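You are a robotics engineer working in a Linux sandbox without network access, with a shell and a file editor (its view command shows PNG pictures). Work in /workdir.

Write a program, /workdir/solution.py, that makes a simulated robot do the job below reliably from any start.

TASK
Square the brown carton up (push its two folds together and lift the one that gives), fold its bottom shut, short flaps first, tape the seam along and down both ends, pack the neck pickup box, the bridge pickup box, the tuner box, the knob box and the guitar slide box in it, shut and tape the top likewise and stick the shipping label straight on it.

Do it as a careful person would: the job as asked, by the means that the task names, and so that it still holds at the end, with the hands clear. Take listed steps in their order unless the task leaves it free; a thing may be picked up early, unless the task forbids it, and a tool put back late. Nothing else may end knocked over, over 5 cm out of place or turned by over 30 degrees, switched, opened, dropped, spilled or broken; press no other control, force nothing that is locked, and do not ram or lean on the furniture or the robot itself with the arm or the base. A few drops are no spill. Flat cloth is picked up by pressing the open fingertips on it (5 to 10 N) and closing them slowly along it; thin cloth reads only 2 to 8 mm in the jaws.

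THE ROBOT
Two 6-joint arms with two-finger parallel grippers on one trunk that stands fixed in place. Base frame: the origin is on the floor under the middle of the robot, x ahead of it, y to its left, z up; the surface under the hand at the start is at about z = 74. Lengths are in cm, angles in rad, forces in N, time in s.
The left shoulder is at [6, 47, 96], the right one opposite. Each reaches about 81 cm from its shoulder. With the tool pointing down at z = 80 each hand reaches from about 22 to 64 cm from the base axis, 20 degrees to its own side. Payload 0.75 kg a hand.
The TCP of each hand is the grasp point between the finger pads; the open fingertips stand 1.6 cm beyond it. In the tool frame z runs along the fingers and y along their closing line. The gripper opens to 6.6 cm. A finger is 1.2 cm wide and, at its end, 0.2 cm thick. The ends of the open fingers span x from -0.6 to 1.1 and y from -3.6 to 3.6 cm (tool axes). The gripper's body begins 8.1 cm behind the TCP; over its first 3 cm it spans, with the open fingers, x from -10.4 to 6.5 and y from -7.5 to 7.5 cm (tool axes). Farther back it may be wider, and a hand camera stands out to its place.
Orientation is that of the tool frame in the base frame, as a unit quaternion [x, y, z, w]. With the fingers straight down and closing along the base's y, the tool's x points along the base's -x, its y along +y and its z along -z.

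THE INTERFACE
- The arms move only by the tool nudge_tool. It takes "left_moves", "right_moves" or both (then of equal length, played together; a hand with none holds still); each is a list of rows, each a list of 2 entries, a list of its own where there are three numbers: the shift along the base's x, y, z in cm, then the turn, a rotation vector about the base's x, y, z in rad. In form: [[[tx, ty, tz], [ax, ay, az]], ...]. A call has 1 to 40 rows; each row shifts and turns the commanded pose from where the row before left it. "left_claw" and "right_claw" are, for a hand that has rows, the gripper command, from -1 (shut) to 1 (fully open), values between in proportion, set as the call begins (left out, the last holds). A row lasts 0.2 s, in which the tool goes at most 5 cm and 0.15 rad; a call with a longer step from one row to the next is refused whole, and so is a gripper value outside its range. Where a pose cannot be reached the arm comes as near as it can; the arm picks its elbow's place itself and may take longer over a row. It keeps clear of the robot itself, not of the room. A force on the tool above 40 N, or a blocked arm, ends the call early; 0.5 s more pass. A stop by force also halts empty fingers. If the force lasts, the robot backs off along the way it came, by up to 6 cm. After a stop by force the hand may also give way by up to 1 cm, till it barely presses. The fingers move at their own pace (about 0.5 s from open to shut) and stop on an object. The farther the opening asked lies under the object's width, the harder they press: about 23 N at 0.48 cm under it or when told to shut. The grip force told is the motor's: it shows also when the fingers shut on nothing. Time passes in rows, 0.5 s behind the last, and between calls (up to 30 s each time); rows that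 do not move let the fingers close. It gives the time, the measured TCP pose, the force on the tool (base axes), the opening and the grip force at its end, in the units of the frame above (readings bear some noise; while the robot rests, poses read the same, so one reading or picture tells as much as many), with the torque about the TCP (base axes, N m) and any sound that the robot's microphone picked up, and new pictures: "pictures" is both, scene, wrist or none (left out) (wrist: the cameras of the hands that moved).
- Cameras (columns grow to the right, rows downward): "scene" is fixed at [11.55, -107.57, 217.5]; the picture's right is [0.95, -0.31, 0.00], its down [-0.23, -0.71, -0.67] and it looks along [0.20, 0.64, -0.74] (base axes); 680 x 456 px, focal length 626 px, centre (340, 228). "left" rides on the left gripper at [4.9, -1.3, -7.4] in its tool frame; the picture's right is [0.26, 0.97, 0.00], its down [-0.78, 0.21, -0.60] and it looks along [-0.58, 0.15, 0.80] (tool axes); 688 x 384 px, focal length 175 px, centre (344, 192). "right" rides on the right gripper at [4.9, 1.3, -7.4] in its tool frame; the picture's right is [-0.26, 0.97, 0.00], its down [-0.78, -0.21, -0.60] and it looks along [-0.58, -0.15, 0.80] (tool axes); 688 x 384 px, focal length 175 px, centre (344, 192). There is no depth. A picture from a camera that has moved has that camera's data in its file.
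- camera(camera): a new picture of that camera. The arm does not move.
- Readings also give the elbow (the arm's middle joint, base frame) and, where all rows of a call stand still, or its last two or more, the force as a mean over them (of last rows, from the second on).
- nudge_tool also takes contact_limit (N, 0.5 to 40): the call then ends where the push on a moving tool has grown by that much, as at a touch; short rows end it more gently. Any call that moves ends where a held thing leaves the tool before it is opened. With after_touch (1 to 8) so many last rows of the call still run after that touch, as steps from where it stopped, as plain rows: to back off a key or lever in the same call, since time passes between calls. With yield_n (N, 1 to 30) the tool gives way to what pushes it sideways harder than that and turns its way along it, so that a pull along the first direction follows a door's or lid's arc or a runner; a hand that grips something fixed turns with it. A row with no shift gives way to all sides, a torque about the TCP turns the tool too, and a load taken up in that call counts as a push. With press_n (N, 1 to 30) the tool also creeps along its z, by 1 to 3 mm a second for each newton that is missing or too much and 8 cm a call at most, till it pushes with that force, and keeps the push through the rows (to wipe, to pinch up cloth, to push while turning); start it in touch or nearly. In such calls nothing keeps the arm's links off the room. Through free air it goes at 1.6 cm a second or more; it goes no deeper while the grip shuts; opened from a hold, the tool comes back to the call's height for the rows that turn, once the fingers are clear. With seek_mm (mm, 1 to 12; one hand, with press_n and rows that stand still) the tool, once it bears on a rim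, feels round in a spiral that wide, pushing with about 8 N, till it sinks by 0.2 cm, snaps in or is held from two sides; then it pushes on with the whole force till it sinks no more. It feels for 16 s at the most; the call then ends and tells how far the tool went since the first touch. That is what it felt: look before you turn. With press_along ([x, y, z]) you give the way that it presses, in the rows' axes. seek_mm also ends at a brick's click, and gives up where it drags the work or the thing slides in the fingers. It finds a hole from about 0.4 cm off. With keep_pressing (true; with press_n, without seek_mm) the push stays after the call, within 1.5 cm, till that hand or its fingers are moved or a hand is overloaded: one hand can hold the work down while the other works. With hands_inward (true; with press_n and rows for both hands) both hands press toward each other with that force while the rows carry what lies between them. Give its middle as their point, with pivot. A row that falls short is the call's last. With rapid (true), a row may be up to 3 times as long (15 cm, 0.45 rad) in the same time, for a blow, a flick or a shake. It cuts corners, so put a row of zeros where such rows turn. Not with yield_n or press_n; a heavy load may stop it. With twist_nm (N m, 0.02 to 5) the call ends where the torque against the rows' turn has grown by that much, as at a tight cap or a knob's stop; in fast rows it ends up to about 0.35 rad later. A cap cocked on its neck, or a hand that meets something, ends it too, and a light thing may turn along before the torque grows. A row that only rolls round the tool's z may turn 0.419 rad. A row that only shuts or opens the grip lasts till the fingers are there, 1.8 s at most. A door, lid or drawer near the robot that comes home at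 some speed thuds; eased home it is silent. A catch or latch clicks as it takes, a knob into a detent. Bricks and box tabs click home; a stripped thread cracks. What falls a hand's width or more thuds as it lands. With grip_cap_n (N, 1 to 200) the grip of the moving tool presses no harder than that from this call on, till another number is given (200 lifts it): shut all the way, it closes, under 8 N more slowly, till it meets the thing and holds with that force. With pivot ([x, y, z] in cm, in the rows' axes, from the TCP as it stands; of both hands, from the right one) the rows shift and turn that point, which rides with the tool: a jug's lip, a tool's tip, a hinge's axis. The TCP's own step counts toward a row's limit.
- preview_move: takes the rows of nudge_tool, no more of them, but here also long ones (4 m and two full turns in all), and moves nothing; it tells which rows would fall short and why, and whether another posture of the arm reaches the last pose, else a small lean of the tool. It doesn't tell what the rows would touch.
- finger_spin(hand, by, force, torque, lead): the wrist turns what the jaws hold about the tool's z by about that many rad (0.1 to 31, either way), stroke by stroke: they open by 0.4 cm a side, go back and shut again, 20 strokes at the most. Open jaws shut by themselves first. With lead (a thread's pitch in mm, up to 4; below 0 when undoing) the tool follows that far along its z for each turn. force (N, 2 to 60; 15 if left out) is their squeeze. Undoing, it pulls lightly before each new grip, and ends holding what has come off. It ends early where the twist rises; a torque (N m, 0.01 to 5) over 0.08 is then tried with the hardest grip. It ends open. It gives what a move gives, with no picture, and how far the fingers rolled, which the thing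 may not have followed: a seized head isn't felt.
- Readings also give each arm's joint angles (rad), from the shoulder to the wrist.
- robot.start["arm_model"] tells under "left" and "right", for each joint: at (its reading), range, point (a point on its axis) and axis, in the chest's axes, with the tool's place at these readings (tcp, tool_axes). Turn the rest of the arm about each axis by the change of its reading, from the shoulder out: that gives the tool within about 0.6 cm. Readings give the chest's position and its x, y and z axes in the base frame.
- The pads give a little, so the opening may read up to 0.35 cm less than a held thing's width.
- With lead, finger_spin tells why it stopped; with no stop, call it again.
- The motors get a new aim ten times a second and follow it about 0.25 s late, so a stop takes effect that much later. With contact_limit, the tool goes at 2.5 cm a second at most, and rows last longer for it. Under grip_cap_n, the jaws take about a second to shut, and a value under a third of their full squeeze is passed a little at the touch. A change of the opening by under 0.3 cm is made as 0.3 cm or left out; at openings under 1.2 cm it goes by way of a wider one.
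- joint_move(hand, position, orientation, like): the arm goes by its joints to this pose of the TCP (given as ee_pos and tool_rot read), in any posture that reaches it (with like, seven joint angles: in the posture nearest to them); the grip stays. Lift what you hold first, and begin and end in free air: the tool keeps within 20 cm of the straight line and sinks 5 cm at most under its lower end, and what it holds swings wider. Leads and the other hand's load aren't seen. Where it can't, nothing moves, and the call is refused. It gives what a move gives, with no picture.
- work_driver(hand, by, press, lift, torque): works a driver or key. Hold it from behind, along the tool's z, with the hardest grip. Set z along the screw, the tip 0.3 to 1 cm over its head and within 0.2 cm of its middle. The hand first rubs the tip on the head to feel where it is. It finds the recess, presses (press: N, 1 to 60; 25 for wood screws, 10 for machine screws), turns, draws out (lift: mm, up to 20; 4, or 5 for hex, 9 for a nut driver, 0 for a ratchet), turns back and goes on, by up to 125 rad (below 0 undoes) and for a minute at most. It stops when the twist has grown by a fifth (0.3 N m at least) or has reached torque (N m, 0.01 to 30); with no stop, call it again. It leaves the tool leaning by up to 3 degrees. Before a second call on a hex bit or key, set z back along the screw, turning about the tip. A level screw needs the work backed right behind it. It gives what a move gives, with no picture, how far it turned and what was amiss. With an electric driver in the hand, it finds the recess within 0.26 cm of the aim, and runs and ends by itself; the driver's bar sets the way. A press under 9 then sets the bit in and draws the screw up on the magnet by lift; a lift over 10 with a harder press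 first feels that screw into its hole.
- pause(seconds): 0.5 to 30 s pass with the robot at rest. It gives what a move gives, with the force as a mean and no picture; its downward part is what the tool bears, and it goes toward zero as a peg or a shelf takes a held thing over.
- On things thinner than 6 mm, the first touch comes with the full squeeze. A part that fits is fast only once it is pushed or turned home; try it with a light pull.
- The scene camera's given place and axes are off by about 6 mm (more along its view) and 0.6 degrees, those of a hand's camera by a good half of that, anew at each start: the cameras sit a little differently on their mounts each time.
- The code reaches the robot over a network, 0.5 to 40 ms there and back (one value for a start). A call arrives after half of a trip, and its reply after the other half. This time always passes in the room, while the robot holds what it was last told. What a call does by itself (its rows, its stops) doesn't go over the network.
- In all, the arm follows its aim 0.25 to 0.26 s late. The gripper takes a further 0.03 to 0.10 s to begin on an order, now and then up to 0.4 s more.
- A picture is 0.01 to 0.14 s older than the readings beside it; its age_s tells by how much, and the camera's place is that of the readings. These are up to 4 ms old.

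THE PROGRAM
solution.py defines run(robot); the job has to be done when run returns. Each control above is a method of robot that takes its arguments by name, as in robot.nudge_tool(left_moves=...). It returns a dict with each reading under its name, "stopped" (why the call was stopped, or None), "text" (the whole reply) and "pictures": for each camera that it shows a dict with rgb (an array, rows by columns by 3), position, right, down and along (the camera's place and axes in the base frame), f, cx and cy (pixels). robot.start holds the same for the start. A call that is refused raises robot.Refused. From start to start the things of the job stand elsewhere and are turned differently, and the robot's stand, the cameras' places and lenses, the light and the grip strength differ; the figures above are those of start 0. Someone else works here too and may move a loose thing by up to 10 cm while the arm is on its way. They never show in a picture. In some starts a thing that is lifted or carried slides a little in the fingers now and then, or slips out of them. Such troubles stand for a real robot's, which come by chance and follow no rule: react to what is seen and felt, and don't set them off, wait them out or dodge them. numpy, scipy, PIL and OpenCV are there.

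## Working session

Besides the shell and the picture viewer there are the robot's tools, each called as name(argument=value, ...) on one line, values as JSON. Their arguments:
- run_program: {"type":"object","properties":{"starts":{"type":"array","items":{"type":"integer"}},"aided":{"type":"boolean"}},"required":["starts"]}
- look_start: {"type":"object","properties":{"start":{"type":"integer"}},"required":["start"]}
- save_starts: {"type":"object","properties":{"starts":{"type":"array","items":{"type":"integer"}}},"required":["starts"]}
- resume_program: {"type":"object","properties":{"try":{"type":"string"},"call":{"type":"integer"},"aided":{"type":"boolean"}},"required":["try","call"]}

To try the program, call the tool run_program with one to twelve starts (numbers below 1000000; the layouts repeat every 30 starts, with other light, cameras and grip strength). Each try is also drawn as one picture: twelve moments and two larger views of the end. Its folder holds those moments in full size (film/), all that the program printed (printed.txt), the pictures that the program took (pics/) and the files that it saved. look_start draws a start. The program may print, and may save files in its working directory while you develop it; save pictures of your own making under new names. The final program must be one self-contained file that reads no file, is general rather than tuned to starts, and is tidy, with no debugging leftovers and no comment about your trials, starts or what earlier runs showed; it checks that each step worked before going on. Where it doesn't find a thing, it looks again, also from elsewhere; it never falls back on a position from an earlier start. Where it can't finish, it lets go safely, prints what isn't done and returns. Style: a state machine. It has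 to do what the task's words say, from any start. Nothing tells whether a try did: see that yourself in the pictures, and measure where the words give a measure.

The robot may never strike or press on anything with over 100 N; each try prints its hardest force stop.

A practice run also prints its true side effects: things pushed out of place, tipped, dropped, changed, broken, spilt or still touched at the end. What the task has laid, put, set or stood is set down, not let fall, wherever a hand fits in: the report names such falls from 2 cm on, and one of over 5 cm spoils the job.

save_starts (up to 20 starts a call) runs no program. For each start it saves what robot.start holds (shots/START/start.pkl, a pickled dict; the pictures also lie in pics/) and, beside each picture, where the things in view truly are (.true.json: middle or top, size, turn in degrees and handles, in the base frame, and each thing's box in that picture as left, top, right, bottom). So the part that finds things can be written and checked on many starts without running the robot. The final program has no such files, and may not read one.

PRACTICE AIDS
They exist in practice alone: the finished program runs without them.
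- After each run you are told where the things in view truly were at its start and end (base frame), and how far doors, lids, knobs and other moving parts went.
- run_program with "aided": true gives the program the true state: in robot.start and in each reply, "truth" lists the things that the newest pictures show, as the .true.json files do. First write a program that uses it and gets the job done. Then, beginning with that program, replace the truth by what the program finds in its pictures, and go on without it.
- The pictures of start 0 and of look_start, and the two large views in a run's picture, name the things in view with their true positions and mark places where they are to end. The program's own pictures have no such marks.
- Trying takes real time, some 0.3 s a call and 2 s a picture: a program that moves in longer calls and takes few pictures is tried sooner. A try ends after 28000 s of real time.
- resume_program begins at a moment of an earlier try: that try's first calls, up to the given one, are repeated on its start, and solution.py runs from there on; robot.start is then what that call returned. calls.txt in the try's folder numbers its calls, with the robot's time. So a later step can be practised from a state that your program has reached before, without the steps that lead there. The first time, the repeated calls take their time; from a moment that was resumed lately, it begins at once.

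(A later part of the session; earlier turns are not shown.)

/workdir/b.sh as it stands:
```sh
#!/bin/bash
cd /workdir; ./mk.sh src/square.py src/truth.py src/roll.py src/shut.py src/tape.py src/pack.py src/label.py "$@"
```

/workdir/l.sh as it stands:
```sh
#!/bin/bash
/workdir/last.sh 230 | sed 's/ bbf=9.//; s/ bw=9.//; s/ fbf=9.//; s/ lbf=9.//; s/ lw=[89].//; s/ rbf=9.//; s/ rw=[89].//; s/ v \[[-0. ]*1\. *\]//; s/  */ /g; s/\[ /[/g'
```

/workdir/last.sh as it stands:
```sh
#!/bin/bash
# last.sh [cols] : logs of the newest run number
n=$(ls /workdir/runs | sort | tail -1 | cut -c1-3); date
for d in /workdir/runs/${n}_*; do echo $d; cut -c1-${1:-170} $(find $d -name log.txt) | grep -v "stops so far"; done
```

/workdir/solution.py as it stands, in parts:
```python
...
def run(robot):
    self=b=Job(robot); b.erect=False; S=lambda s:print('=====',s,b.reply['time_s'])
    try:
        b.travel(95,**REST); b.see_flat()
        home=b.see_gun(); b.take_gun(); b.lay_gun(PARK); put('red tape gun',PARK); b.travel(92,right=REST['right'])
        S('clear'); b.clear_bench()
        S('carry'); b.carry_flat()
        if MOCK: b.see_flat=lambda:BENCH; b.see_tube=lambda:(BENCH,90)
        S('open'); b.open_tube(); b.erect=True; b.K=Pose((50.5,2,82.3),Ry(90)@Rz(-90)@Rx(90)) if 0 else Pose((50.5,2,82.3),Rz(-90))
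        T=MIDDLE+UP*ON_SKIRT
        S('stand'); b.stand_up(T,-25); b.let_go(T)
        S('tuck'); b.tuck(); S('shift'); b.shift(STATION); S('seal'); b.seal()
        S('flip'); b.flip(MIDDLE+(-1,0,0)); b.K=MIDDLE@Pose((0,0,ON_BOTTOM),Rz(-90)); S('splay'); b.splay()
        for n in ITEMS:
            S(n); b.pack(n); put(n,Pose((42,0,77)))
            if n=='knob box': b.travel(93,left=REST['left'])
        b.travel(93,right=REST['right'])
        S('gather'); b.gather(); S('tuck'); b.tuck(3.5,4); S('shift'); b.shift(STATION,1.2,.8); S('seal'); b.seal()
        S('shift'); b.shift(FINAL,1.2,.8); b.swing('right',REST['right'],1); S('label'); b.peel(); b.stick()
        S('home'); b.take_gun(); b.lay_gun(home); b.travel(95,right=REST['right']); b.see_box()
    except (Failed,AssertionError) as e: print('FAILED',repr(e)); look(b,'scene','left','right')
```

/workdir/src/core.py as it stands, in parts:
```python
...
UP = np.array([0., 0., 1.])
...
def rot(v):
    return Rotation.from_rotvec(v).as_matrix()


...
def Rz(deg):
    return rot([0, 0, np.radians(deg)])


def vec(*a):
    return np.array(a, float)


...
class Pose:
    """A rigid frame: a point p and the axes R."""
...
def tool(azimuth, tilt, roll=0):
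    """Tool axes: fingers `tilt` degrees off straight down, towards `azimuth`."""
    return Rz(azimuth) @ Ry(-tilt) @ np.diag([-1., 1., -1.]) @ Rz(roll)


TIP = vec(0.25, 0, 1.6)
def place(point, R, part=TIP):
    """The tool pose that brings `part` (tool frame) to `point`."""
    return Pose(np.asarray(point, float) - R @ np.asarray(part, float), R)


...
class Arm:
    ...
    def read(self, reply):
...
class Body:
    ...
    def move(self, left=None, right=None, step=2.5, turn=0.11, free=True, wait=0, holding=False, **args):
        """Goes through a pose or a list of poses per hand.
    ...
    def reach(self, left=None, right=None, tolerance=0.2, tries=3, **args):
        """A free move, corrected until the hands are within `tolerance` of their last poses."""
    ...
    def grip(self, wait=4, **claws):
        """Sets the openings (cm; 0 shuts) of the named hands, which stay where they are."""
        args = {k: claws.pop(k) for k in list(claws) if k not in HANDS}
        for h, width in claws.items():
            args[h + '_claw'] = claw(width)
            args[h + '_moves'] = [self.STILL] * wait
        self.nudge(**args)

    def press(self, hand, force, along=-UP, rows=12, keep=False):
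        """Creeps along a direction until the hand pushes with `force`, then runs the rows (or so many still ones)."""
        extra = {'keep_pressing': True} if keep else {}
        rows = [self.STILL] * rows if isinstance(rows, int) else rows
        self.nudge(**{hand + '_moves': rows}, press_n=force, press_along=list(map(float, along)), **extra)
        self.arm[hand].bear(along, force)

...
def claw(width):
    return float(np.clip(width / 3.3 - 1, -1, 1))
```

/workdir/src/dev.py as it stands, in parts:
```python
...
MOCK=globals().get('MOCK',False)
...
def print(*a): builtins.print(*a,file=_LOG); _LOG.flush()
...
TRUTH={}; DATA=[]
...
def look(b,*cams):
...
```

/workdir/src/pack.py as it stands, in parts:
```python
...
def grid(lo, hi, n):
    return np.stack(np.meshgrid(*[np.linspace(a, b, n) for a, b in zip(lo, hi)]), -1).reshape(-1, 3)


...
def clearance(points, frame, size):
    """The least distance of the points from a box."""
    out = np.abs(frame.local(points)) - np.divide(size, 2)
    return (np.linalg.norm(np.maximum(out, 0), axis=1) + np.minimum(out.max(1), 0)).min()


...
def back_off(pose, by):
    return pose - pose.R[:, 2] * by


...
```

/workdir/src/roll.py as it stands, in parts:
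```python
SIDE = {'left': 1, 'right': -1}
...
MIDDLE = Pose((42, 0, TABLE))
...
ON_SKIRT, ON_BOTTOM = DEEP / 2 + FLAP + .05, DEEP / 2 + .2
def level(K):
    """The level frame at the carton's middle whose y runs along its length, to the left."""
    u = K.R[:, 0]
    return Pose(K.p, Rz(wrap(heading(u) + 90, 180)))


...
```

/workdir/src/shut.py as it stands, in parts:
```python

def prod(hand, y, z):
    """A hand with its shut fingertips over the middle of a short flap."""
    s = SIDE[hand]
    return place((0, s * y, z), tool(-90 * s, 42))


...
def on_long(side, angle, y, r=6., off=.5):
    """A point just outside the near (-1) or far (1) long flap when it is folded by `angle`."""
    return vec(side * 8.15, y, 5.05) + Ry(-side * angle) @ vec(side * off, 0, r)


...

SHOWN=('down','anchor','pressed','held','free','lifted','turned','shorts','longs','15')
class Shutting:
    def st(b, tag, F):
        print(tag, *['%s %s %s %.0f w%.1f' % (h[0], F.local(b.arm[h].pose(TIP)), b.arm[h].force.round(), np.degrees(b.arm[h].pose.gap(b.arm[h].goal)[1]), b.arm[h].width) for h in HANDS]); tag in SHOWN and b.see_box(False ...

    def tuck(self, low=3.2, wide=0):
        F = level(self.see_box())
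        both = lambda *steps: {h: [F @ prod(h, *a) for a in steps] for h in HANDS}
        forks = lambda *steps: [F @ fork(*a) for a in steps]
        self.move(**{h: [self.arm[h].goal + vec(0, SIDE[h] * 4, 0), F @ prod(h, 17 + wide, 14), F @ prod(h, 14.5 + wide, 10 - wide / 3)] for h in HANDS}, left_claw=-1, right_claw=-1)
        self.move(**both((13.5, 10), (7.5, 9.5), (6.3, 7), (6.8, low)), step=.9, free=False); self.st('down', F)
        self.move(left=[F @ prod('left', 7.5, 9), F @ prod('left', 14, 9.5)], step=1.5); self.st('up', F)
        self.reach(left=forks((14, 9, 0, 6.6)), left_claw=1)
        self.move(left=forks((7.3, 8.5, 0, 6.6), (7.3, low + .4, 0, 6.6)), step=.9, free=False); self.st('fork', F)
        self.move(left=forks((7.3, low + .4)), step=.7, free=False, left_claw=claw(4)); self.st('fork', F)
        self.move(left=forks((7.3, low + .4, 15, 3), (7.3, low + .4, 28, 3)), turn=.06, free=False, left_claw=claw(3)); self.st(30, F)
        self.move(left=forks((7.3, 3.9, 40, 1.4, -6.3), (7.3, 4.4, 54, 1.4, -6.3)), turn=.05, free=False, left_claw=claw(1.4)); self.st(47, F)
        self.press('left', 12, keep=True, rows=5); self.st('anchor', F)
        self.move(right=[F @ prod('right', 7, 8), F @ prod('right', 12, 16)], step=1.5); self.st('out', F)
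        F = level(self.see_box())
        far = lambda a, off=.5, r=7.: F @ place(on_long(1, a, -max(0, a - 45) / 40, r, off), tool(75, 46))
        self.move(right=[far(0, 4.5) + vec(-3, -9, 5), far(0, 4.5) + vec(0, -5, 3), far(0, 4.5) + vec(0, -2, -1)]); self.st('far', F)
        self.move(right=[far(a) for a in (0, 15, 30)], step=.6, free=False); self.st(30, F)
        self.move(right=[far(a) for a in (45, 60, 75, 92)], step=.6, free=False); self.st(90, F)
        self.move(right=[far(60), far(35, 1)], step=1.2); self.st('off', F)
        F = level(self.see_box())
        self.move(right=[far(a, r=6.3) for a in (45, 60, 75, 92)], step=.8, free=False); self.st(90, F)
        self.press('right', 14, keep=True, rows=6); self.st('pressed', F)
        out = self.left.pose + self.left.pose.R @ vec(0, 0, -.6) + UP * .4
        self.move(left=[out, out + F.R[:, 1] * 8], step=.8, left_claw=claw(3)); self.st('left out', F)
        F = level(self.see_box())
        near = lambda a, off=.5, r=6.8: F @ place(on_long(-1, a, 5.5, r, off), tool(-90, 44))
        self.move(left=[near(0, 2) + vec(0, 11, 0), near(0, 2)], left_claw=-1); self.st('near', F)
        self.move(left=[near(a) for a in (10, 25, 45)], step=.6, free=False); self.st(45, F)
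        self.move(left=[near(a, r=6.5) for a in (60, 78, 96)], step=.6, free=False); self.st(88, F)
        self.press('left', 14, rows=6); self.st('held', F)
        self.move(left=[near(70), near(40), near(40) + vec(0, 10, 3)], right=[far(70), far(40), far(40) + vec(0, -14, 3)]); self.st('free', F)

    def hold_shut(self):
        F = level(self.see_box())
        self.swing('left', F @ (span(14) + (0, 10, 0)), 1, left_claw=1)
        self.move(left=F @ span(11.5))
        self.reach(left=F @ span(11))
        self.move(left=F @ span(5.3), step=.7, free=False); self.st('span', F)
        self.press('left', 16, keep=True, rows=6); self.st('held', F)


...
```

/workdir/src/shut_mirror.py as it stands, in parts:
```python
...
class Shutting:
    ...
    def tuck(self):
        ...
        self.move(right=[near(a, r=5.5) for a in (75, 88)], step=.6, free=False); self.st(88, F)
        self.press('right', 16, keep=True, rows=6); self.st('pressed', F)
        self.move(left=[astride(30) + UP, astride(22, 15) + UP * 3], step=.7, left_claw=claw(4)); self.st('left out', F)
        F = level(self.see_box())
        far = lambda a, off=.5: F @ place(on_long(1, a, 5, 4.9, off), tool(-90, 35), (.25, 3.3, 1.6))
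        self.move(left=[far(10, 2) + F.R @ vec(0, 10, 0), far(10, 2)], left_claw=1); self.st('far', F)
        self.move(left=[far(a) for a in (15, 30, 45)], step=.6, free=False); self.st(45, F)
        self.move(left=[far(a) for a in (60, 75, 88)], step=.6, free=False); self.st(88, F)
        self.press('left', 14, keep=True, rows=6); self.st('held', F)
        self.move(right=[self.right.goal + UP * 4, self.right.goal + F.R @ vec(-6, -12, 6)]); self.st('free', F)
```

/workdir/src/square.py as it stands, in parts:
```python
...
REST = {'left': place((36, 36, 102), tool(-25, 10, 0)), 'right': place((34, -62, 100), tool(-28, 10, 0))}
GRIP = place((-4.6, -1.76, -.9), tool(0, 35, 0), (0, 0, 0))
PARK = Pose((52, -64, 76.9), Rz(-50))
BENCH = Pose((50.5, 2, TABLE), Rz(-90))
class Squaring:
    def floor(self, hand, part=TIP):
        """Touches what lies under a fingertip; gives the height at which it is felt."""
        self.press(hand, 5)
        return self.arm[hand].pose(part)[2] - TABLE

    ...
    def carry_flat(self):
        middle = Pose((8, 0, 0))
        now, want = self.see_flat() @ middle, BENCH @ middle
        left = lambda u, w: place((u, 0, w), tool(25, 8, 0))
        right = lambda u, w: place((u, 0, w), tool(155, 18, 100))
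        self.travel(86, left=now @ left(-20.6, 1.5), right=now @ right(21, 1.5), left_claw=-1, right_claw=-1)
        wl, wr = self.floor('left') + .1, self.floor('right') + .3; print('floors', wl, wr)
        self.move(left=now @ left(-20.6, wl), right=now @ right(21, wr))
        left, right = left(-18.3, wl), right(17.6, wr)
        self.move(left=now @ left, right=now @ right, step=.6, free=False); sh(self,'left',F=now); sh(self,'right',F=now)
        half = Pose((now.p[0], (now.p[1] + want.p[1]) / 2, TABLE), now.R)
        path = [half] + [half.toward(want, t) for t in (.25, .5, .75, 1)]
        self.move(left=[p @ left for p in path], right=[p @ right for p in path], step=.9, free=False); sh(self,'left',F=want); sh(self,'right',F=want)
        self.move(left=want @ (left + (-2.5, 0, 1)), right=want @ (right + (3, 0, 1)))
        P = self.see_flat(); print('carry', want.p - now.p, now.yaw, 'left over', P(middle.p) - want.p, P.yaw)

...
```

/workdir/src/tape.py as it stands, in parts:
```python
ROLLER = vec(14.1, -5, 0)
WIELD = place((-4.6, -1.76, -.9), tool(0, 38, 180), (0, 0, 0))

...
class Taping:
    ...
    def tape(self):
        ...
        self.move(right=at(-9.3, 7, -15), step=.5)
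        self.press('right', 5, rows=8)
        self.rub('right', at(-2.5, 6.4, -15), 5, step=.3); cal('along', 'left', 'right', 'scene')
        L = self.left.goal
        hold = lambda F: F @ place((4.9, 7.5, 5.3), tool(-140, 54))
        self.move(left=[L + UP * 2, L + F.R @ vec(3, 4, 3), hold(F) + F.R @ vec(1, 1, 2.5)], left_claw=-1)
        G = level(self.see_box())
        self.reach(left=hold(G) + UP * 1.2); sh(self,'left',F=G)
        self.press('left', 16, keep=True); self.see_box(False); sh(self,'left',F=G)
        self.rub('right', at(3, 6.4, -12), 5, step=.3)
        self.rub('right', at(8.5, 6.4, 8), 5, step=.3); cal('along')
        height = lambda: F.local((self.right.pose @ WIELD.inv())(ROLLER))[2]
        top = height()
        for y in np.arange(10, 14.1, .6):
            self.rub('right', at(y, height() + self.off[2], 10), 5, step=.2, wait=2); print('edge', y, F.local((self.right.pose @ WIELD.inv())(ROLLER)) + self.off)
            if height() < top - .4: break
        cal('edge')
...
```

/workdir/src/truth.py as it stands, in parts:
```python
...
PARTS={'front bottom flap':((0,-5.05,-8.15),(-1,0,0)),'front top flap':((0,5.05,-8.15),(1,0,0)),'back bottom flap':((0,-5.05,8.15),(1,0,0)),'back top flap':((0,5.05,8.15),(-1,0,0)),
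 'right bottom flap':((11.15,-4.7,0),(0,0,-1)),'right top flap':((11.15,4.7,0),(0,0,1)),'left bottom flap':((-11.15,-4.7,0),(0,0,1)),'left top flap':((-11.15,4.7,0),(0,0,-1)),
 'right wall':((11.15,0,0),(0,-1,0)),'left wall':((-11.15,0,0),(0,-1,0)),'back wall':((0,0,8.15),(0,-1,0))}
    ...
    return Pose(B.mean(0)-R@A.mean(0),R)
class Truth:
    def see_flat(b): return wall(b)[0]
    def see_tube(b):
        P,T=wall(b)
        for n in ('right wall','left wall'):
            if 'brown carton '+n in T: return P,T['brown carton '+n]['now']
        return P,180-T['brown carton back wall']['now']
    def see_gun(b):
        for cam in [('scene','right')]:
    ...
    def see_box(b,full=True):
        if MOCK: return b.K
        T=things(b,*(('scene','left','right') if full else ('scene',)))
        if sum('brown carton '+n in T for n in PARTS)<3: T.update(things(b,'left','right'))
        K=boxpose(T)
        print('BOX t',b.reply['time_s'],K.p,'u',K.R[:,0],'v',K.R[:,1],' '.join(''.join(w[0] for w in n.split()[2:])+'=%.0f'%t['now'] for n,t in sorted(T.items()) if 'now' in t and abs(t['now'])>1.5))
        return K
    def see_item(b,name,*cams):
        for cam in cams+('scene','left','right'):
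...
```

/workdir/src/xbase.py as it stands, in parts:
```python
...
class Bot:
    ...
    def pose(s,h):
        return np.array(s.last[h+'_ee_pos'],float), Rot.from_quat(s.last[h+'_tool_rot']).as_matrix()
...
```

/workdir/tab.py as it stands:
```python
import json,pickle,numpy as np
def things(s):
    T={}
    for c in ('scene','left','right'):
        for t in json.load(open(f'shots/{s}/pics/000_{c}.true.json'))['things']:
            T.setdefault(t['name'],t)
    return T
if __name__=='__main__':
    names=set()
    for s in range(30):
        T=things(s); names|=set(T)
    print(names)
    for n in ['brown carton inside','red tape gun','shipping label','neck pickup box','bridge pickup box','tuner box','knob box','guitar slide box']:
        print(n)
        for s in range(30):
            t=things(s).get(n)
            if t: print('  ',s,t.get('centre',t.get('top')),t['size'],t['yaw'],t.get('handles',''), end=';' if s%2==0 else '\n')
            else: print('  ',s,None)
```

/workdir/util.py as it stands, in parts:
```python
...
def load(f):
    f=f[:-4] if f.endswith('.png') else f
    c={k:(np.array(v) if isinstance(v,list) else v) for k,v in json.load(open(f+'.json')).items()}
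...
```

```bash
cd /workdir && python3 - <<'E'
s=open('src/shut.py').read()
s=s.replace("self.move(left=forks((7.3, 3.9, 40, 1.4, -6.3), (7.3, 4.4, 54, 1.4, -6.3)), turn=.05, free=False, left_claw=claw(1.4)); self.st(47, F)",
"self.move(left=forks((7.6, 4.2, 38, 1.4, -6.3), (8.4, 5.3, 43, 1.4, -6.3)), turn=.05, step=.6, free=False, left_claw=claw(1.4)); self.st('lean', F)\n        self.grip(left=0); self.st('pinch', F)")
s=s.replace("SHOWN=('down',","SHOWN=('lean','pinch',30,90,'left out','down',")
open('src/shut.py','w').write(s)
E
cp src/t1.py src/whole.py; cat > src/t1.py <<'E'
class Job(Truth,Squaring,Turning,Shutting,Carrying,Taping,Packing,Labelling,Body): pass
def run(robot):
    self=b=Job(robot); b.K=MIDDLE@Pose((0,0,ON_SKIRT),Rz(-90))
    try: b.tuck()
    except (Failed,AssertionError) as e: print('FAILED',repr(e)); look(b,'scene','left','right')
E
./b.sh src/t1.py; grep -E " 14[4-6]\.[0-9] s" runs/102_start12/calls.txt
```

```text
120 144.3 s nudge_tool
121 144.3 s camera
122 145.9 s nudge_tool
123 145.9 s camera
124 145.9 s camera
125 146.0 s camera
126 146.0 s camera
```

resume_program(try="102_start12", call=122, aided=true)

```text
start 12: the program ran to its end; ended at 201 s after 47 calls; force stops 1, the hardest at 52 N; side effects: ship carton front bottom is still touched; ship carton right is still touched; picture: runs/103_start12/film.png
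truly, at the start (base frame, cm): neck pickup box middle [37.3, 36.0, 75.8], turned 102.0 degrees; brown carton inside top [48.0, 19.0, 82.3], turned -100.0 degrees; bridge pickup box middle [48.6, 43.7, 75.8], turned -38.0 degrees; tuner box middle [47.7, 57.3, 75.7], turned 120.0 degrees; knob box middle [58.5, 57.6, 75.3], turned 130.0 degrees; guitar slide box middle [57.4, -33.6, 75.5], turned -144.0 degrees; shipping label middle [63.1, 42.3, 81.5], turned -94.0 degrees; brown carton back bottom flap middle [40.7, 4.0, 75.1], turned to 0.0 degrees (shut 90.0, open 0.0); brown carton right bottom flap middle [40.6, 1.0, 74.5], turned to -0.0 degrees (shut 90.0, open 0.0); brown carton back wall middle [49.7, 2.5, 75.1], turned to 178.0 degrees (shut 90.0, open 0.0); brown carton right wall middle [49.2, -0.5, 74.5], turned to 2.0 degrees (shut 90.0, open 0.0); brown carton front bottom flap middle [43.4, 19.8, 74.2], turned to 0.0 degrees (shut 90.0, open 0.0); brown carton left bottom flap middle [44.3, 22.7, 74.8], turned to 0.0 degrees (shut 90.0, open 0.0); red tape gun middle [48.1, -16.8, 76.9], turned 1.0 degrees; brown carton left wall middle [52.9, 21.2, 74.8], turned to 2.0 degrees (shut 90.0, open 0.0); brown carton back top flap middle [58.7, 0.9, 75.1], turned to 0.0 degrees (shut 90.0, open 0.0)
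truly, at the end (base frame, cm): brown carton middle [40.8, 3.7, 89.6], turned -86.0 degrees; neck pickup box middle [37.3, 36.0, 75.8], turned 102.0 degrees; brown carton inside top [48.2, 2.4, 95.1], turned -86.0 degrees; bridge pickup box middle [48.6, 43.7, 75.8], turned -38.0 degrees; tuner box middle [47.7, 57.3, 75.7], turned 120.0 degrees; knob box middle [58.5, 57.6, 75.3], turned 130.0 degrees; guitar slide box middle [58.1, -38.1, 75.5], turned -174.0 degrees; shipping label middle [63.1, 42.3, 81.5], turned -94.0 degrees; brown carton right wall middle [49.6, -6.4, 87.5], turned to 92.1 degrees (shut 90.0, open 0.0); brown carton right bottom flap middle [48.4, -4.3, 93.5], turned to 84.7 degrees (shut 90.0, open 0.0); brown carton left bottom flap middle [47.8, 9.3, 97.8], turned to 88.6 degrees (shut 90.0, open 0.0); brown carton left wall middle [48.1, 14.7, 94.6], turned to 92.1 degrees (shut 90.0, open 0.0); brown carton front bottom flap middle [39.6, 0.8, 98.2], turned to 2.6 degrees (shut 90.0, open 0.0); brown carton right top flap middle [50.9, -3.6, 79.3], turned to -0.0 degrees (shut 90.0, open 0.0); brown carton back bottom flap middle [52.9, 1.9, 99.5], turned to 44.1 degrees (shut 90.0, open 0.0); brown carton back wall middle [56.9, 4.5, 92.5], turned to 87.9 degrees (shut 90.0, open 0.0)
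truly, parts that move: brown carton back bottom flap turns from 90 (shut) to 0 (open) degrees: 0 at the start, -1.4 to 89.6 on the way, 44.1 at the end; brown carton right bottom flap turns from 90 (shut) to 0 (open) degrees: -0 at the start, -23.4 to 119.8 on the way, 84.7 at the end; brown carton back wall turns from 90 (shut) to 0 (open) degrees: 178 at the start, 45 to 178 on the way, 87.9 at the end; brown carton right wall turns from 90 (shut) to 0 (open) degrees: 2 at the start, 2 to 135 on the way, 92.1 at the end; brown carton front bottom flap turns from 90 (shut) to 0 (open) degrees: 0 at the start, -1.4 to 43 on the way, 2.6 at the end; brown carton left bottom flap turns from 90 (shut) to 0 (open) degrees: 0 at the start, -23.7 to 113.3 on the way, 88.6 at the end; brown carton left wall turns from 90 (shut) to 0 (open) degrees: 2 at the start, 2 to 135 on the way, 92.1 at the end; brown carton back top flap turns from 90 (shut) to 0 (open) degrees: 0 at the start, -1.2 to 2.5 on the way, -1.2 at the end
```

```bash
cd /workdir && ./l.sh | cut -c1-150
```

```text
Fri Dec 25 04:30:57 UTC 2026
/workdir/runs/103_start12
BOX t 145.9 [44.28 -0.11 87.13] u [0. -1. -0.] lbf=-7 rbf=-8
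down l [0.02 6.5 3.65] [1. -2. 7.] 1 w0.0 r [0.15 -6.55 3.4 ] [2. 2. 7.] 1 w0.0
BOX t 154.7 [44.12 -0.16 87.12] u [0. -1. -0.] lbf=113 rbf=110
up l [0.22 14.03 9.27] [10. -6. -2.] 0 w0.0 r [0.12 -6.58 3.32] [2. 2. 7.] 1 w0.0
fork l [-9.49 7.21 4.3 ] [2. -2. 7.] 2 w6.6 r [0.07 -6.58 3.18] [1. 1. 6.] 0 w0.0
fork l [-8.08 7.25 4.23] [-6. 3. 4.] 1 w4.0 r [0.07 -6.58 3.16] [-0. 1. 6.] 0 w0.0
30 l [-7.6 7.13 4.94] [-9. 5. 3.] 2 w3.0 r [0.04 -6.59 3.12] [1. 1. 5.] 0 w0.0
BOX t 165.7 [44.82 -0.14 87.12] u [-0.01 -1. 0. ] fbf=8 lbf=111 rbf=113
STOP stopped in row 4 (left hand): the held thing left the tool; the commanded pose is now the 
lean l [-6.8 8.13 6.14] [-9. 4. 1.] 2 w1.4 r [-0.13 -6.32 3.16] [-3. 0. 1.] 0 w0.0
BOX t 168.4 [44.89 0.34 87.6 ] u [-0.06 -1. 0. ] v [-0.06 0. -1. ] fbf=24 lbf=106 rbf=120
pinch l [-6.66 8.22 6.2 ] [-5. 1. 2.] 3 w0.9 r [-0.12 -6.3 3.2 ] [-2. 1. 0.] 0 w0.0
BOX t 170.0 [44.77 0.38 87.65] u [-0.07 -1. 0. ] v [-0.06 0. -1. ] fbf=27 lbf=104 rbf=120
anchor l [-6.51 8.11 5.38] [1. -1. 10.] 0 w0.9 r [-0.12 -6.32 3.23] [-2. 1. 1.] 0 w0.0
BOX t 171.5 [45.15 0.34 87.21] u [-0.07 -1. 0. ] v [-0.01 0. -1. ] fbf=30 lbf=104 rbf=114
out l [-6.24 8.14 5.21] [2. -1. 15.] 1 w0.9 r [0.32 -11.58 16.29] [1. 2. -6.] 0 w0.0
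BOX t 174.3 [45.5 0.38 87.2 ] u [-0.06 -1. 0.01] v [-0.01 -0.01 -1. ] fbf=30 lbf=104 rbf=83
far l [-7.9 7.19 5.15] [2. 0. 14.] 1 w0.9 r [12.55 -1.63 11.3 ] [-16. -9. -3.] 0 w0.0
30 l [-8.19 6.98 5.14] [-4. 3. 15.] 1 w0.9 r [6.79 -1.33 11.65] [19. 12. 2.] 2 w0.0
BOX t 180.9 [45.19 0.23 87.12] u [-0.07 -1. -0. ] bbf=17 fbf=30 ftf=3 lbf=104 rbf=83
90 l [-8.33 6.87 5.13] [-3. 1. 12.] 1 w0.9 r [1.82 -1.67 6.15] [3. 1. 9.] 1 w0.0
BOX t 184.7 [44.97 0.16 87.11] u [-0.07 -1. -0. ] bbf=78 fbf=31 lbf=104 rbf=89
off l [-8.26 6.91 5.15] [-2. 1. 14.] 1 w0.9 r [5.11 -0.46 11.18] [-11. -8. -2.] 0 w0.0
BOX t 186.7 [45.05 0.21 87.14] u [-0.07 -1. 0. ] bbf=37 fbf=31 ftf=4 lbf=104 rbf=86
90 l [-7.86 7.03 5.2 ] [-3. 0. 14.] 1 w0.9 r [2.07 -1.07 6.27] [2. 1. 8.] 1 w0.0
BOX t 189.7 [45.05 0.18 87.13] u [-0.07 -1. 0. ] bbf=79 fbf=31 ftf=4 lbf=104 rbf=89
pressed l [-7.88 7. 5.19] [-2. 2. 14.] 1 w0.8 r [2.68 -1.13 6.06] [4. 2. 13.] 0 w0.0
BOX t 191.6 [45.04 0.15 87.12] u [-0.07 -1. 0. ] bbf=80 fbf=36 ftf=4 lbf=104 rbf=89
left out l [-8.98 12.92 6.44] [3. -14. 6.] 0 w2.9 r [1.27 -0.13 5.09] [4. 5. 14.] 1 w0.0
BOX t 194.6 [42.65 2.51 87.09] u [-0.28 -0.96 0. ] v [0.01 -0. -1. ] btf=2 fbf=43
BOX t 194.6 [42.65 2.51 87.09] u [-0.28 -0.96 0. ] v [0.01 -0. -1. ] btf=2 fbf=43
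near l [-8.66 10.22 9.82] [-10. 15. 0.] 0 w0.5 r [8.15 -4.18 2.11] [4. -9. 0.] 3 w0.0
STOP stopped in row 13 (right hand): the arm was blocked; the commanded pose is now the measure
FAILED Failed('stopped in row 13 (right hand): the arm was blocked; the commanded pose is now the measured one')
```

```bash
cd /workdir && python3 - <<'E'
s=open('src/shut.py').read()
s=s.replace("(8.4, 5.3, 43, 1.4, -6.3)","(8.2, 4.9, 50, 1.4, -6.3)")
a=s.index("        self.move(right=[far(a) for a in (45, 60, 75, 92)], step=.6"); b=s.index("        F = level(self.see_box())\n        near =")
s=s[:a]+'''        self.move(right=[far(a) for a in (45, 57)], step=.6, free=False); self.st(90, F)
        leaning = self.left.pose
        self.move(left=place(leaning(TIP) + UP * .5, rot(F.R[:, 1] * np.radians(-36)) @ leaning.R), turn=.06, free=False); self.st(90, F)
        F = level(self.see_box())
        self.move(right=[far(a, r=6.3) for a in (62, 76, 92)], step=.6, free=False); self.st(90, F)
        self.press('right', 14, keep=True, rows=6); self.st('pressed', F)
        out = back_off(self.left.goal, 3)
        self.move(left=[out, out + F.R[:, 1] * 5], step=.8, left_claw=claw(3)); self.st('left out', F)
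'''+s[b:]
s=s.replace("near(0, 2) + vec(0, 11, 0), near(0, 2)]","near(0, 2.5) + F.R[:, 1] * 10, near(0, 2.5)]")
open('src/shut.py','w').write(s)
E
./b.sh src/t1.py
```

```text
(no output)
```

resume_program(try="102_start12", call=122, aided=true)

```text
start 12: the program ran to its end; ended at 205 s after 50 calls; force stops 0; side effects: none; picture: runs/104_start12/film.png
truly, at the start (base frame, cm): neck pickup box middle [37.3, 36.0, 75.8], turned 102.0 degrees; brown carton inside top [48.0, 19.0, 82.3], turned -100.0 degrees; bridge pickup box middle [48.6, 43.7, 75.8], turned -38.0 degrees; tuner box middle [47.7, 57.3, 75.7], turned 120.0 degrees; knob box middle [58.5, 57.6, 75.3], turned 130.0 degrees; guitar slide box middle [57.4, -33.6, 75.5], turned -144.0 degrees; shipping label middle [63.1, 42.3, 81.5], turned -94.0 degrees; brown carton back bottom flap middle [40.7, 4.0, 75.1], turned to 0.0 degrees (shut 90.0, open 0.0); brown carton right bottom flap middle [40.6, 1.0, 74.5], turned to -0.0 degrees (shut 90.0, open 0.0); brown carton back wall middle [49.7, 2.5, 75.1], turned to 178.0 degrees (shut 90.0, open 0.0); brown carton right wall middle [49.2, -0.5, 74.5], turned to 2.0 degrees (shut 90.0, open 0.0); brown carton front bottom flap middle [43.4, 19.8, 74.2], turned to 0.0 degrees (shut 90.0, open 0.0); brown carton left bottom flap middle [44.3, 22.7, 74.8], turned to 0.0 degrees (shut 90.0, open 0.0); red tape gun middle [48.1, -16.8, 76.9], turned 1.0 degrees; brown carton left wall middle [52.9, 21.2, 74.8], turned to 2.0 degrees (shut 90.0, open 0.0); brown carton back top flap middle [58.7, 0.9, 75.1], turned to 0.0 degrees (shut 90.0, open 0.0)
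truly, at the end (base frame, cm): brown carton middle [36.9, 4.3, 87.1], turned -105.0 degrees; neck pickup box middle [37.3, 36.0, 75.8], turned 102.0 degrees; brown carton inside top [44.8, 2.2, 91.6], turned -105.0 degrees; bridge pickup box middle [48.6, 43.7, 75.8], turned -38.0 degrees; tuner box middle [47.7, 57.3, 75.7], turned 120.0 degrees; knob box middle [58.5, 57.6, 75.3], turned 130.0 degrees; guitar slide box middle [58.1, -38.1, 75.5], turned -174.0 degrees; shipping label middle [63.1, 42.3, 81.5], turned -94.0 degrees; brown carton right bottom flap middle [43.1, -4.9, 91.9], turned to 88.1 degrees (shut 90.0, open 0.0); brown carton left bottom flap middle [46.6, 8.9, 92.0], turned to 86.8 degrees (shut 90.0, open 0.0); brown carton right wall middle [42.0, -8.8, 87.1], turned to 88.7 degrees (shut 90.0, open 0.0); brown carton front bottom flap middle [38.9, 3.8, 95.7], turned to 30.0 degrees (shut 90.0, open 0.0); brown carton left wall middle [47.7, 12.8, 87.1], turned to 88.7 degrees (shut 90.0, open 0.0); brown carton back bottom flap middle [49.6, 0.6, 94.8], turned to 51.2 degrees (shut 90.0, open 0.0); brown carton back wall middle [52.7, -0.2, 87.1], turned to 91.3 degrees (shut 90.0, open 0.0); brown carton right top flap middle [41.9, -8.8, 78.4], turned to -0.0 degrees (shut 90.0, open 0.0)
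truly, parts that move: brown carton back bottom flap turns from 90 (shut) to 0 (open) degrees: 0 at the start, -1.4 to 90.3 on the way, 51.2 at the end; brown carton right bottom flap turns from 90 (shut) to 0 (open) degrees: -0 at the start, -8 to 114 on the way, 88.1 at the end; brown carton back wall turns from 90 (shut) to 0 (open) degrees: 178 at the start, 87.7 to 178 on the way, 91.3 at the end; brown carton right wall turns from 90 (shut) to 0 (open) degrees: 2 at the start, 2 to 92.3 on the way, 88.7 at the end; brown carton front bottom flap turns from 90 (shut) to 0 (open) degrees: 0 at the start, -1.4 to 58.2 on the way, 30 at the end; brown carton left bottom flap turns from 90 (shut) to 0 (open) degrees: 0 at the start, -7.3 to 113.6 on the way, 86.8 at the end; brown carton left wall turns from 90 (shut) to 0 (open) degrees: 2 at the start, 2 to 92.3 on the way, 88.7 at the end; brown carton back top flap turns from 90 (shut) to 0 (open) degrees: 0 at the start, -4.5 to 10.5 on the way, 10.3 at the end
```

```bash
cd /workdir && ./l.sh | cut -c1-150 | tail -n +10
```

```text
BOX t 165.7 [44.76 -0.17 87.12] u [-0. -1. 0.] fbf=8 lbf=111 rbf=112
STOP stopped in row 4 (left hand): the held thing left the tool; the commanded pose is now the 
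lean l [-6.79 7.8 6.11] [-9. 4. 3.] 3 w1.4 r [-0.19 -6.35 3.25] [-2. -2. -0.] 1 w0.0
BOX t 168.8 [44.87 0.19 87.29] u [-0.06 -1. 0. ] v [-0.02 0. -1. ] fbf=34 rbf=114
pinch l [-6.74 7.84 6.09] [-7. 3. 2.] 3 w0.7 r [-0.18 -6.33 3.29] [-3. 0. 0.] 1 w0.0
BOX t 170.4 [44.63 0.24 87.31] u [-0.07 -1. 0. ] v [-0.02 0. -1. ] fbf=40 rbf=114
anchor l [-6.55 7.84 5.76] [-1. 2. 13.] 0 w0.6 r [-0.18 -6.33 3.31] [-2. -0. 1.] 1 w0.0
BOX t 171.9 [44.93 0.23 87.12] u [-0.07 -1. 0. ] fbf=42 rbf=111
out l [-6.52 7.84 5.76] [-1. 3. 14.] 0 w0.6 r [0.3 -11.54 16.34] [1. 2. -5.] 0 w0.0
BOX t 174.7 [44.91 0.26 87.13] u [-0.07 -1. -0. ] fbf=43 rbf=86
far l [-7.63 6.97 5.76] [-2. 2. 13.] 0 w0.6 r [12.36 -1.73 11.27] [-14. -10. -2.] 0 w0.0
30 l [-7.66 6.95 5.75] [-4. 4. 15.] 0 w0.6 r [6.48 -0.9 11.53] [17. 11. 3.] 2 w0.0
BOX t 180.6 [44.91 0.22 87.13] u [-0.07 -1. -0. ] bbf=21 fbf=43 rbf=86
90 l [-7.75 6.89 5.75] [-2. 2. 13.] 0 w0.6 r [3.54 -0.86 9.88] [13. 9. 3.] 1 w0.0
BOX t 182.6 [44.85 0.17 87.12] u [-0.07 -1. -0. ] bbf=44 fbf=44 rbf=87
90 l [-8.1 6.65 5.63] [6. -4. 3.] 2 w0.3 r [3.49 -0.86 9.84] [11. 8. 2.] 1 w0.0
BOX t 185.5 [44.75 0.18 87.12] u [-0.07 -1. -0. ] bbf=45 fbf=14 ftf=2 lbf=88 rbf=87
BOX t 185.5 [44.75 0.18 87.12] u [-0.07 -1. -0. ] bbf=45 fbf=14 ftf=2 lbf=88 rbf=87
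90 l [-7.92 6.73 5.63] [6. -3. 2.] 2 w0.3 r [2.88 -1.51 6.91] [4. 0. 13.] 3 w0.0
BOX t 187.9 [44.81 0.18 87.12] u [-0.07 -1. -0. ] bbf=71 fbf=14 lbf=88 rbf=89
pressed l [-7.94 6.74 5.63] [3. -5. 2.] 2 w0.3 r [3. -1.54 6.87] [4. -1. 17.] 0 w0.0
BOX t 189.7 [44.75 0.18 87.12] u [-0.07 -1. -0. ] bbf=71 fbf=15 ftf=2 lbf=88 rbf=89
left out l [-6.93 14.4 6.99] [9. -6. -3.] 0 w3.0 r [3.13 -1.58 6.05] [5. 2. 14.] 1 w0.0
BOX t 192.5 [43.36 0.44 87.02] u [-0.1 -1. -0. ] v [0.01 0. -1. ] bbf=74 btf=-4 bw=88 fbf=30 lbf=89 rbf=88
BOX t 192.5 [43.36 0.44 87.02] u [-0.1 -1. -0. ] v [0.01 0. -1. ] bbf=74 btf=-4 bw=88 fbf=30 lbf=89 rbf=88
near l [-10.9 5.41 11.86] [-6. 6. -1.] 0 w0.0 r [4.67 -1.64 6.02] [4. 0. 15.] 1 w0.0
45 l [-3.98 5.09 10.36] [-10. 6. 2.] 1 w0.0 r [4.97 -1.86 5.54] [5. 0. 13.] 2 w0.0
88 l [-1.99 4.21 8.34] [-9. 7. 28.] 4 w0.0 r [5.45 -2.19 5.08] [8. 2. 9.] 3 w0.0
held l [-2.02 4.23 8.32] [-12. 4. 17.] 0 w0.0 r [5.43 -2.16 5.09] [7. 0. 10.] 3 w0.0
BOX t 202.1 [45.55 0.15 87.1 ] u [-0.1 -1. -0. ] v [-0.01 0. -1. ] btf=10 bw=88 fbf=58
free l [-4.29 16.74 11.29] [9. -5. -1.] 0 w0.0 r [4.49 -13.71 10.17] [8. 6. -2.] 0 w0.0
BOX t 204.7 [44.82 2. 87.12] u [-0.26 -0.96 0. ] bbf=51 fbf=30 lbf=87 rbf=88
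```

```bash
cd /workdir && python3 - <<'E'
s=open('src/shut.py').read()
s=s.replace("far = lambda a, off=.5, r=7.: F @ place(on_long(1, a, -max(0, a - 45) / 40, r, off), tool(75, 46))",
"far = lambda a, off=.5, r=7., t=0: F @ place(on_long(1, a, -7.3 * t, r, off), tool(75 + 15 * t, 46 + 3 * t))")
s=s.replace("self.move(right=[far(a, r=6.3) for a in (62, 76, 92)], step=.6, free=False)","self.move(right=[far(a, r=6., t=1) for a in (58, 76, 92)], step=.7, free=False)")
s=s.replace("np.radians(-36)","np.radians(-30)").replace("on_long(-1, a, 5.5, r, off)","on_long(-1, a, 3, r, off)").replace("near(0, 2.5) + F.R[:, 1] * 10, near","near(0, 2.5) + F.R[:, 1] * 12, near")
s=s.replace("near(40) + vec(0, 10, 3)], right=[far(70), far(40), far(40) + vec(0, -14, 3)]","near(40) + vec(0, 12, 3)], right=[far(70, t=1), far(40, t=1), far(40, t=1) + vec(0, -7, 3)]")
open('src/shut.py','w').write(s)
s=open('src/truth.py').read()
s=s.replace("        return K\n    def see_item","""        near(b,K)
        return K
    def see_item""")
s=s.replace("class Truth:","""def panels(K):
    P={}
    for n,(p,ax) in PARTS.items():
        if 'flap' not in n: continue
        t=TRUTH.get('brown carton '+n,{}); v=np.sign(p[1]); R=rot(vec(*ax)*np.radians(t.get('now',0)))
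        P[''.join(w[0] for w in n.split())]=(K@Pose(p,R)@Pose((0,4*v,0)),(22.2,8,.3) if ax[0] else (.3,8,15.6))
    P['body']=(K,(22.6,10.1,16.6))
    return P
def near(b,K):
    B=dict(rail=grid((-2.5,-7.5,-11.1),(2.5,7.5,-8.1),9),lump=grid((-11,-2.1,-13.5),(-5.4,2.1,-9.6),5),cam=grid((3,-2.5,-9.5),(6.5,2.5,-6.5),5))
    out=[]
    for h,a in b.arm.items():
        for k,p in B.items():
            for n,box in panels(K).items():
                c=clearance(a.pose(p),*box)
                if c<1.2: out.append('%s.%s-%s %.1f'%(h[0],k,n,c))
    if out: print('   NEAR',*out)
class Truth:""")
open('src/truth.py','w').write(s)
E
./b.sh src/t1.py; python3 - <<'E'
import json
T=json.load(open('/workdir/shots/3/pics/000_scene.true.json'))['things']
for t in T:
    if 'flap' in t['name']: print(t['name'],t['axis'])
E
```

```text
brown carton back bottom flap [0.22, -0.97, 0.0]
brown carton front bottom flap [-0.22, 0.97, 0.0]
brown carton left bottom flap [0.22, -0.97, 0.03]
brown carton left top flap [-0.22, 0.97, -0.03]
brown carton back top flap [-0.22, 0.97, 0.0]
brown carton front top flap [0.22, -0.97, 0.0]
```

resume_program(try="102_start12", call=122, aided=true)

```text
start 12: the program ran to its end; ended at 211 s after 50 calls; force stops 0; side effects: none; picture: runs/105_start12/film.png
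truly, at the start (base frame, cm): neck pickup box middle [37.3, 36.0, 75.8], turned 102.0 degrees; brown carton inside top [48.0, 19.0, 82.3], turned -100.0 degrees; bridge pickup box middle [48.6, 43.7, 75.8], turned -38.0 degrees; tuner box middle [47.7, 57.3, 75.7], turned 120.0 degrees; knob box middle [58.5, 57.6, 75.3], turned 130.0 degrees; guitar slide box middle [57.4, -33.6, 75.5], turned -144.0 degrees; shipping label middle [63.1, 42.3, 81.5], turned -94.0 degrees; brown carton back bottom flap middle [40.7, 4.0, 75.1], turned to 0.0 degrees (shut 90.0, open 0.0); brown carton right bottom flap middle [40.6, 1.0, 74.5], turned to -0.0 degrees (shut 90.0, open 0.0); brown carton back wall middle [49.7, 2.5, 75.1], turned to 178.0 degrees (shut 90.0, open 0.0); brown carton right wall middle [49.2, -0.5, 74.5], turned to 2.0 degrees (shut 90.0, open 0.0); brown carton front bottom flap middle [43.4, 19.8, 74.2], turned to 0.0 degrees (shut 90.0, open 0.0); brown carton left bottom flap middle [44.3, 22.7, 74.8], turned to 0.0 degrees (shut 90.0, open 0.0); red tape gun middle [48.1, -16.8, 76.9], turned 1.0 degrees; brown carton left wall middle [52.9, 21.2, 74.8], turned to 2.0 degrees (shut 90.0, open 0.0); brown carton back top flap middle [58.7, 0.9, 75.1], turned to 0.0 degrees (shut 90.0, open 0.0)
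truly, at the end (base frame, cm): brown carton middle [37.5, 2.1, 87.1], turned -99.0 degrees; neck pickup box middle [37.3, 36.0, 75.8], turned 102.0 degrees; brown carton inside top [45.5, 0.8, 91.6], turned -99.0 degrees; bridge pickup box middle [48.6, 43.7, 75.8], turned -38.0 degrees; tuner box middle [47.7, 57.3, 75.7], turned 120.0 degrees; guitar slide box middle [58.1, -38.1, 75.5], turned -174.0 degrees; shipping label middle [63.1, 42.3, 81.5], turned -94.0 degrees; brown carton left bottom flap middle [46.4, 7.6, 91.9], turned to 88.7 degrees (shut 90.0, open 0.0); brown carton right bottom flap middle [44.6, -6.5, 91.9], turned to 88.8 degrees (shut 90.0, open 0.0); brown carton left wall middle [47.2, 11.6, 87.1], turned to 87.6 degrees (shut 90.0, open 0.0); brown carton right wall middle [43.8, -10.5, 87.1], turned to 87.6 degrees (shut 90.0, open 0.0); brown carton front bottom flap middle [40.5, 1.6, 94.9], turned to 48.7 degrees (shut 90.0, open 0.0); brown carton back bottom flap middle [50.3, -0.5, 94.7], turned to 53.0 degrees (shut 90.0, open 0.0); brown carton back wall middle [53.5, -1.0, 87.1], turned to 92.4 degrees (shut 90.0, open 0.0); brown carton left top flap middle [47.2, 11.6, 78.4], turned to 0.0 degrees (shut 90.0, open 0.0); brown carton right top flap middle [43.8, -10.5, 78.4], turned to -0.0 degrees (shut 90.0, open 0.0)
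truly, parts that move: brown carton back bottom flap turns from 90 (shut) to 0 (open) degrees: 0 at the start, -1.4 to 90.3 on the way, 53 at the end; brown carton right bottom flap turns from 90 (shut) to 0 (open) degrees: -0 at the start, -8 to 113.2 on the way, 88.8 at the end; brown carton back wall turns from 90 (shut) to 0 (open) degrees: 178 at the start, 90.1 to 178 on the way, 92.4 at the end; brown carton right wall turns from 90 (shut) to 0 (open) degrees: 2 at the start, 2 to 89.9 on the way, 87.6 at the end; brown carton front bottom flap turns from 90 (shut) to 0 (open) degrees: 0 at the start, -1.4 to 90.3 on the way, 48.7 at the end; brown carton left bottom flap turns from 90 (shut) to 0 (open) degrees: 0 at the start, -7.3 to 113.6 on the way, 88.7 at the end; brown carton left wall turns from 90 (shut) to 0 (open) degrees: 2 at the start, 2 to 89.9 on the way, 87.6 at the end; brown carton back top flap turns from 90 (shut) to 0 (open) degrees: 0 at the start, 0 to 0 on the way, 0 at the end
```

```bash
cd /workdir && ./l.sh | cut -c1-150 | tail -n +10
```

```text
30 l [-7.63 7.07 4.85] [-9. 3. 2.] 2 w3.0 r [-0.04 -6.59 3.2 ] [-1. 1. 5.] 1 w0.0
BOX t 165.7 [44.76 -0.16 87.12] u [-0.01 -1. 0. ] fbf=8 lbf=112 rbf=112
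 NEAR r.rail-fbf 0.6 r.rail-bbf 1.1
STOP stopped in row 4 (left hand): the held thing left the tool; the commanded pose is now the 
lean l [-6.86 7.83 6.06] [-9. 4. 3.] 2 w1.4 r [-0.19 -6.35 3.25] [-2. -2. -0.] 1 w0.0
BOX t 168.8 [44.72 0.22 87.22] u [-0.07 -1. 0. ] v [-0.01 -0. -1. ] fbf=34 rbf=113
 NEAR r.rail-fbf 0.6 r.rail-bbf 0.6
pinch l [-6.63 7.96 6.08] [-5. 1. 2.] 1 w0.7 r [-0.17 -6.31 3.35] [-2. -0. 1.] 1 w0.0
BOX t 174.9 [44.72 0.31 87.22] u [-0.08 -1. 0. ] v [-0.01 -0. -1. ] fbf=38 rbf=112
 NEAR r.rail-fbf 1.0 r.rail-bbf 0.5
anchor l [-6.39 7.96 5.88] [-2. 3. 14.] 0 w0.7 r [-0.16 -6.3 3.37] [-1. 1. 0.] 1 w0.0
BOX t 176.5 [44.99 0.25 87.12] u [-0.08 -1. 0. ] fbf=39 rbf=110
 NEAR r.rail-bbf 0.6
out l [-6.36 7.96 5.89] [-2. 5. 14.] 0 w0.7 r [0.3 -11.57 16.35] [2. 1. -5.] 0 w0.0
BOX t 179.3 [45.01 0.28 87.13] u [-0.08 -1. -0. ] fbf=39 rbf=85
far l [-7.63 6.99 5.88] [-2. 3. 14.] 0 w0.7 r [12.46 -1.74 11.27] [-14. -10. -1.] 0 w0.0
30 l [-7.67 6.96 5.88] [-4. 5. 14.] 0 w0.7 r [6.43 -0.97 11.57] [17. 11. 3.] 2 w0.0
BOX t 185.5 [44.95 0.26 87.13] u [-0.08 -1. -0. ] bbf=21 fbf=40 rbf=85
 NEAR r.cam-bbf 0.4
90 l [-7.76 6.9 5.87] [-3. 3. 14.] 0 w0.7 r [3.84 -0.89 10.21] [12. 7. 5.] 2 w0.0
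BOX t 187.4 [44.85 0.25 87.12] u [-0.08 -1. -0. ] bbf=41 fbf=40 rbf=87
 NEAR l.lump-bbf 1.0 r.cam-bbf 0.4
90 l [-8.05 6.71 5.78] [7. -3. 2.] 1 w0.3 r [3.73 -0.87 10.19] [10. 4. 4.] 2 w0.0
BOX t 189.8 [44.85 0.25 87.12] u [-0.08 -1. -0. ] bbf=42 fbf=20 ftf=2 lbf=88 rbf=87
 NEAR r.cam-bbf 0.4
BOX t 189.8 [44.85 0.25 87.12] u [-0.08 -1. -0. ] bbf=42 fbf=20 ftf=2 lbf=88 rbf=87
 NEAR r.cam-bbf 0.4
90 l [-8.06 6.7 5.75] [6. -4. 2.] 1 w0.3 r [2.99 -7.86 6.44] [3. 0. 9.] 2 w0.0
BOX t 193.8 [44.48 -0.01 87.12] u [-0.1 -0.99 0. ] bbf=76 fbf=19 lbf=89 rbf=89
pressed l [-8.05 6.7 5.75] [6. -4. 2.] 1 w0.3 r [2.41 -7.21 5.33] [2. 0. 14.] 0 w0.0
BOX t 195.6 [44.49 -0.01 87.12] u [-0.1 -0.99 0. ] fbf=19
left out l [-6.86 14.37 6.99] [9. -6. -2.] 0 w3.0 r [2.49 -7.09 5.33] [0. -0. 14.] 1 w0.0
BOX t 198.4 [45.11 0.03 87.12] u [-0.12 -0.99 0. ] fbf=19
BOX t 198.4 [45.1 0.04 87.13] u [-0.12 -0.99 0. ] fbf=19
near l [-10.76 2.76 11.84] [-6. 6. -0.] 0 w0.0 r [2.52 -6.79 5.31] [1. 0. 16.] 1 w0.0
45 l [-3.98 2.81 10.12] [-11. 7. 2.] 0 w0.0 r [2.5 -6.8 5.25] [1. -0. 14.] 1 w0.0
88 l [-1.92 2.36 5.8 ] [-2. 1. 14.] 1 w0.0 r [2.59 -6.83 5.21] [0. -1. 15.] 1 w0.0
held l [-1.67 2.38 5.76] [-0. -0. 15.] 0 w0.0 r [2.58 -6.84 5.17] [4. 2. 16.] 1 w0.0
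BOX t 208.5 [46.7 -0.15 87.01] u [-0.12 -0.99 0. ] v [-0.01 0. -1. ]
free l [-5.17 15.83 11.7 ] [9. -5. -1.] 0 w0.0 r [4.74 -14.53 11.5 ] [10. 5. -2.] 0 w0.0
BOX t 210.9 [45.5 0.53 87.13] u [-0.16 -0.99 0. ] bbf=53 fbf=49 lbf=89 rbf=89
```

```bash
cd /workdir; for d in runs/10[2-5]_*; do echo $d $(stat -c %y $d/solution.py | cut -c12-19) $(stat -c %y $d/film.png | cut -c12-19) $(ls -tr $d/pics/*.png | sed -n '4p;$p' | xargs stat -c %y | cut -c12-19); done; stat -c %y solution.py
```

```text
runs/102_start12 04:14:30 00:00:00 00:00:00 00:00:00
runs/102_start15 04:14:29 00:00:00 00:00:00 00:00:00
runs/102_start16 04:14:29 00:00:00 00:00:00 00:00:00
runs/102_start3 04:14:29 00:00:00 00:00:00 00:00:00
runs/103_start12 04:25:33 00:00:00 00:00:00 00:00:00
runs/104_start12 04:33:27 00:00:00 00:00:00 00:00:00
runs/105_start12 04:36:59 00:00:00 00:00:00 00:00:00
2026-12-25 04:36:48.281234821 +0000
```

```bash
cd /workdir && python3 - <<'E'
s=open('src/shut.py').read()
s=s.replace("def prod(hand, y, z):","def prod(hand, y, z, tilt=42):").replace("return place((0, s * y, z), tool(-90 * s, 42))","return place((0, s * y, z), tool(-90 * s, tilt))")
s=s.replace("self.reach(left=forks((14, 9, 0, 6.6)), left_claw=1)","self.move(left=forks((14, 9, 0, 6.6)), right=F @ prod('right', 7.4, 4.1, 46), left_claw=1, free=False)\n        self.reach(left=forks((14, 9, 0, 6.6)))")
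s=s.replace("on_long(1, a, -7.3 * t, r, off)","on_long(1, a, -1.5 * min(1, max(0, a) / 30) - 5.8 * t, r, off)").replace("far(a, r=6., t=1)","far(a, r=5.5, t=1)")
s=s.replace("self.press('right', 14, keep=True, rows=6)","self.press('right', 11, keep=True, rows=6)").replace("self.press('left', 14, rows=6); self.st('held', F)","self.press('left', 6, rows=5); self.st('held', F)")
s=s.replace("SHOWN=('lean','pinch',30,90,'left out','down','anchor','pressed','held','free','lifted','turned','shorts','longs','15')","SHOWN=('anchor','pressed','held','free','lifted','turned')")
s=s.replace("self.press('left', 16, keep=True, rows=6)","self.press('left', 14, keep=True, rows=6)")
open('src/shut.py','w').write(s)
s=open('src/square.py').read()
s=s.replace("place((-4.6, -1.76, -.9), tool(0, 35, 0)","place((-4.8, -1.76, -.5), tool(0, 35, 0)")
s=s.replace("place((u, 0, w), tool(25, 8, 0))","place((u, 0, w), tool(35, 17, 0))")
s=s.replace("self.floor('left') + .1, self.floor('right') + .3","self.floor('left') + .35, self.floor('right') + .45").replace("left(-18.3, wl), right(17.6, wr)","left(-18.7, wl), right(18.1, wr)")
open('src/square.py','w').write(s)
s=open('src/tape.py').read()
s=s.replace("place((-4.6, -1.76, -.9), tool(0, 38, 180)","place((-4.6, -1.76, -.5), tool(0, 38, 180)").replace("self.press('left', 16, keep=True)","self.press('left', 14, keep=True)")
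open('src/tape.py','w').write(s)
s=open('src/whole.py').read()
s=s.replace("        S('carry'); b.carry_flat()\n","""        for k in range(3):
            S('carry')
            try: b.carry_flat()
            except Failed as e: print('FAIL carry',e); b.move(**{h:a.pose+vec(0,3*SIDE[h],3) for h,a in b.arm.items()})
            P=b.see_flat()
            if MOCK or np.linalg.norm(P.p-BENCH.p)<2.5 and abs(P.yaw+90)<6: break
""")
open('src/whole.py','w').write(s)
E
./b.sh src/whole.py; python3 mock.py 7; python3 mock.py 8
```

```text
mock ok 422 calls 915 s
mock ok 425 calls 918 s
```

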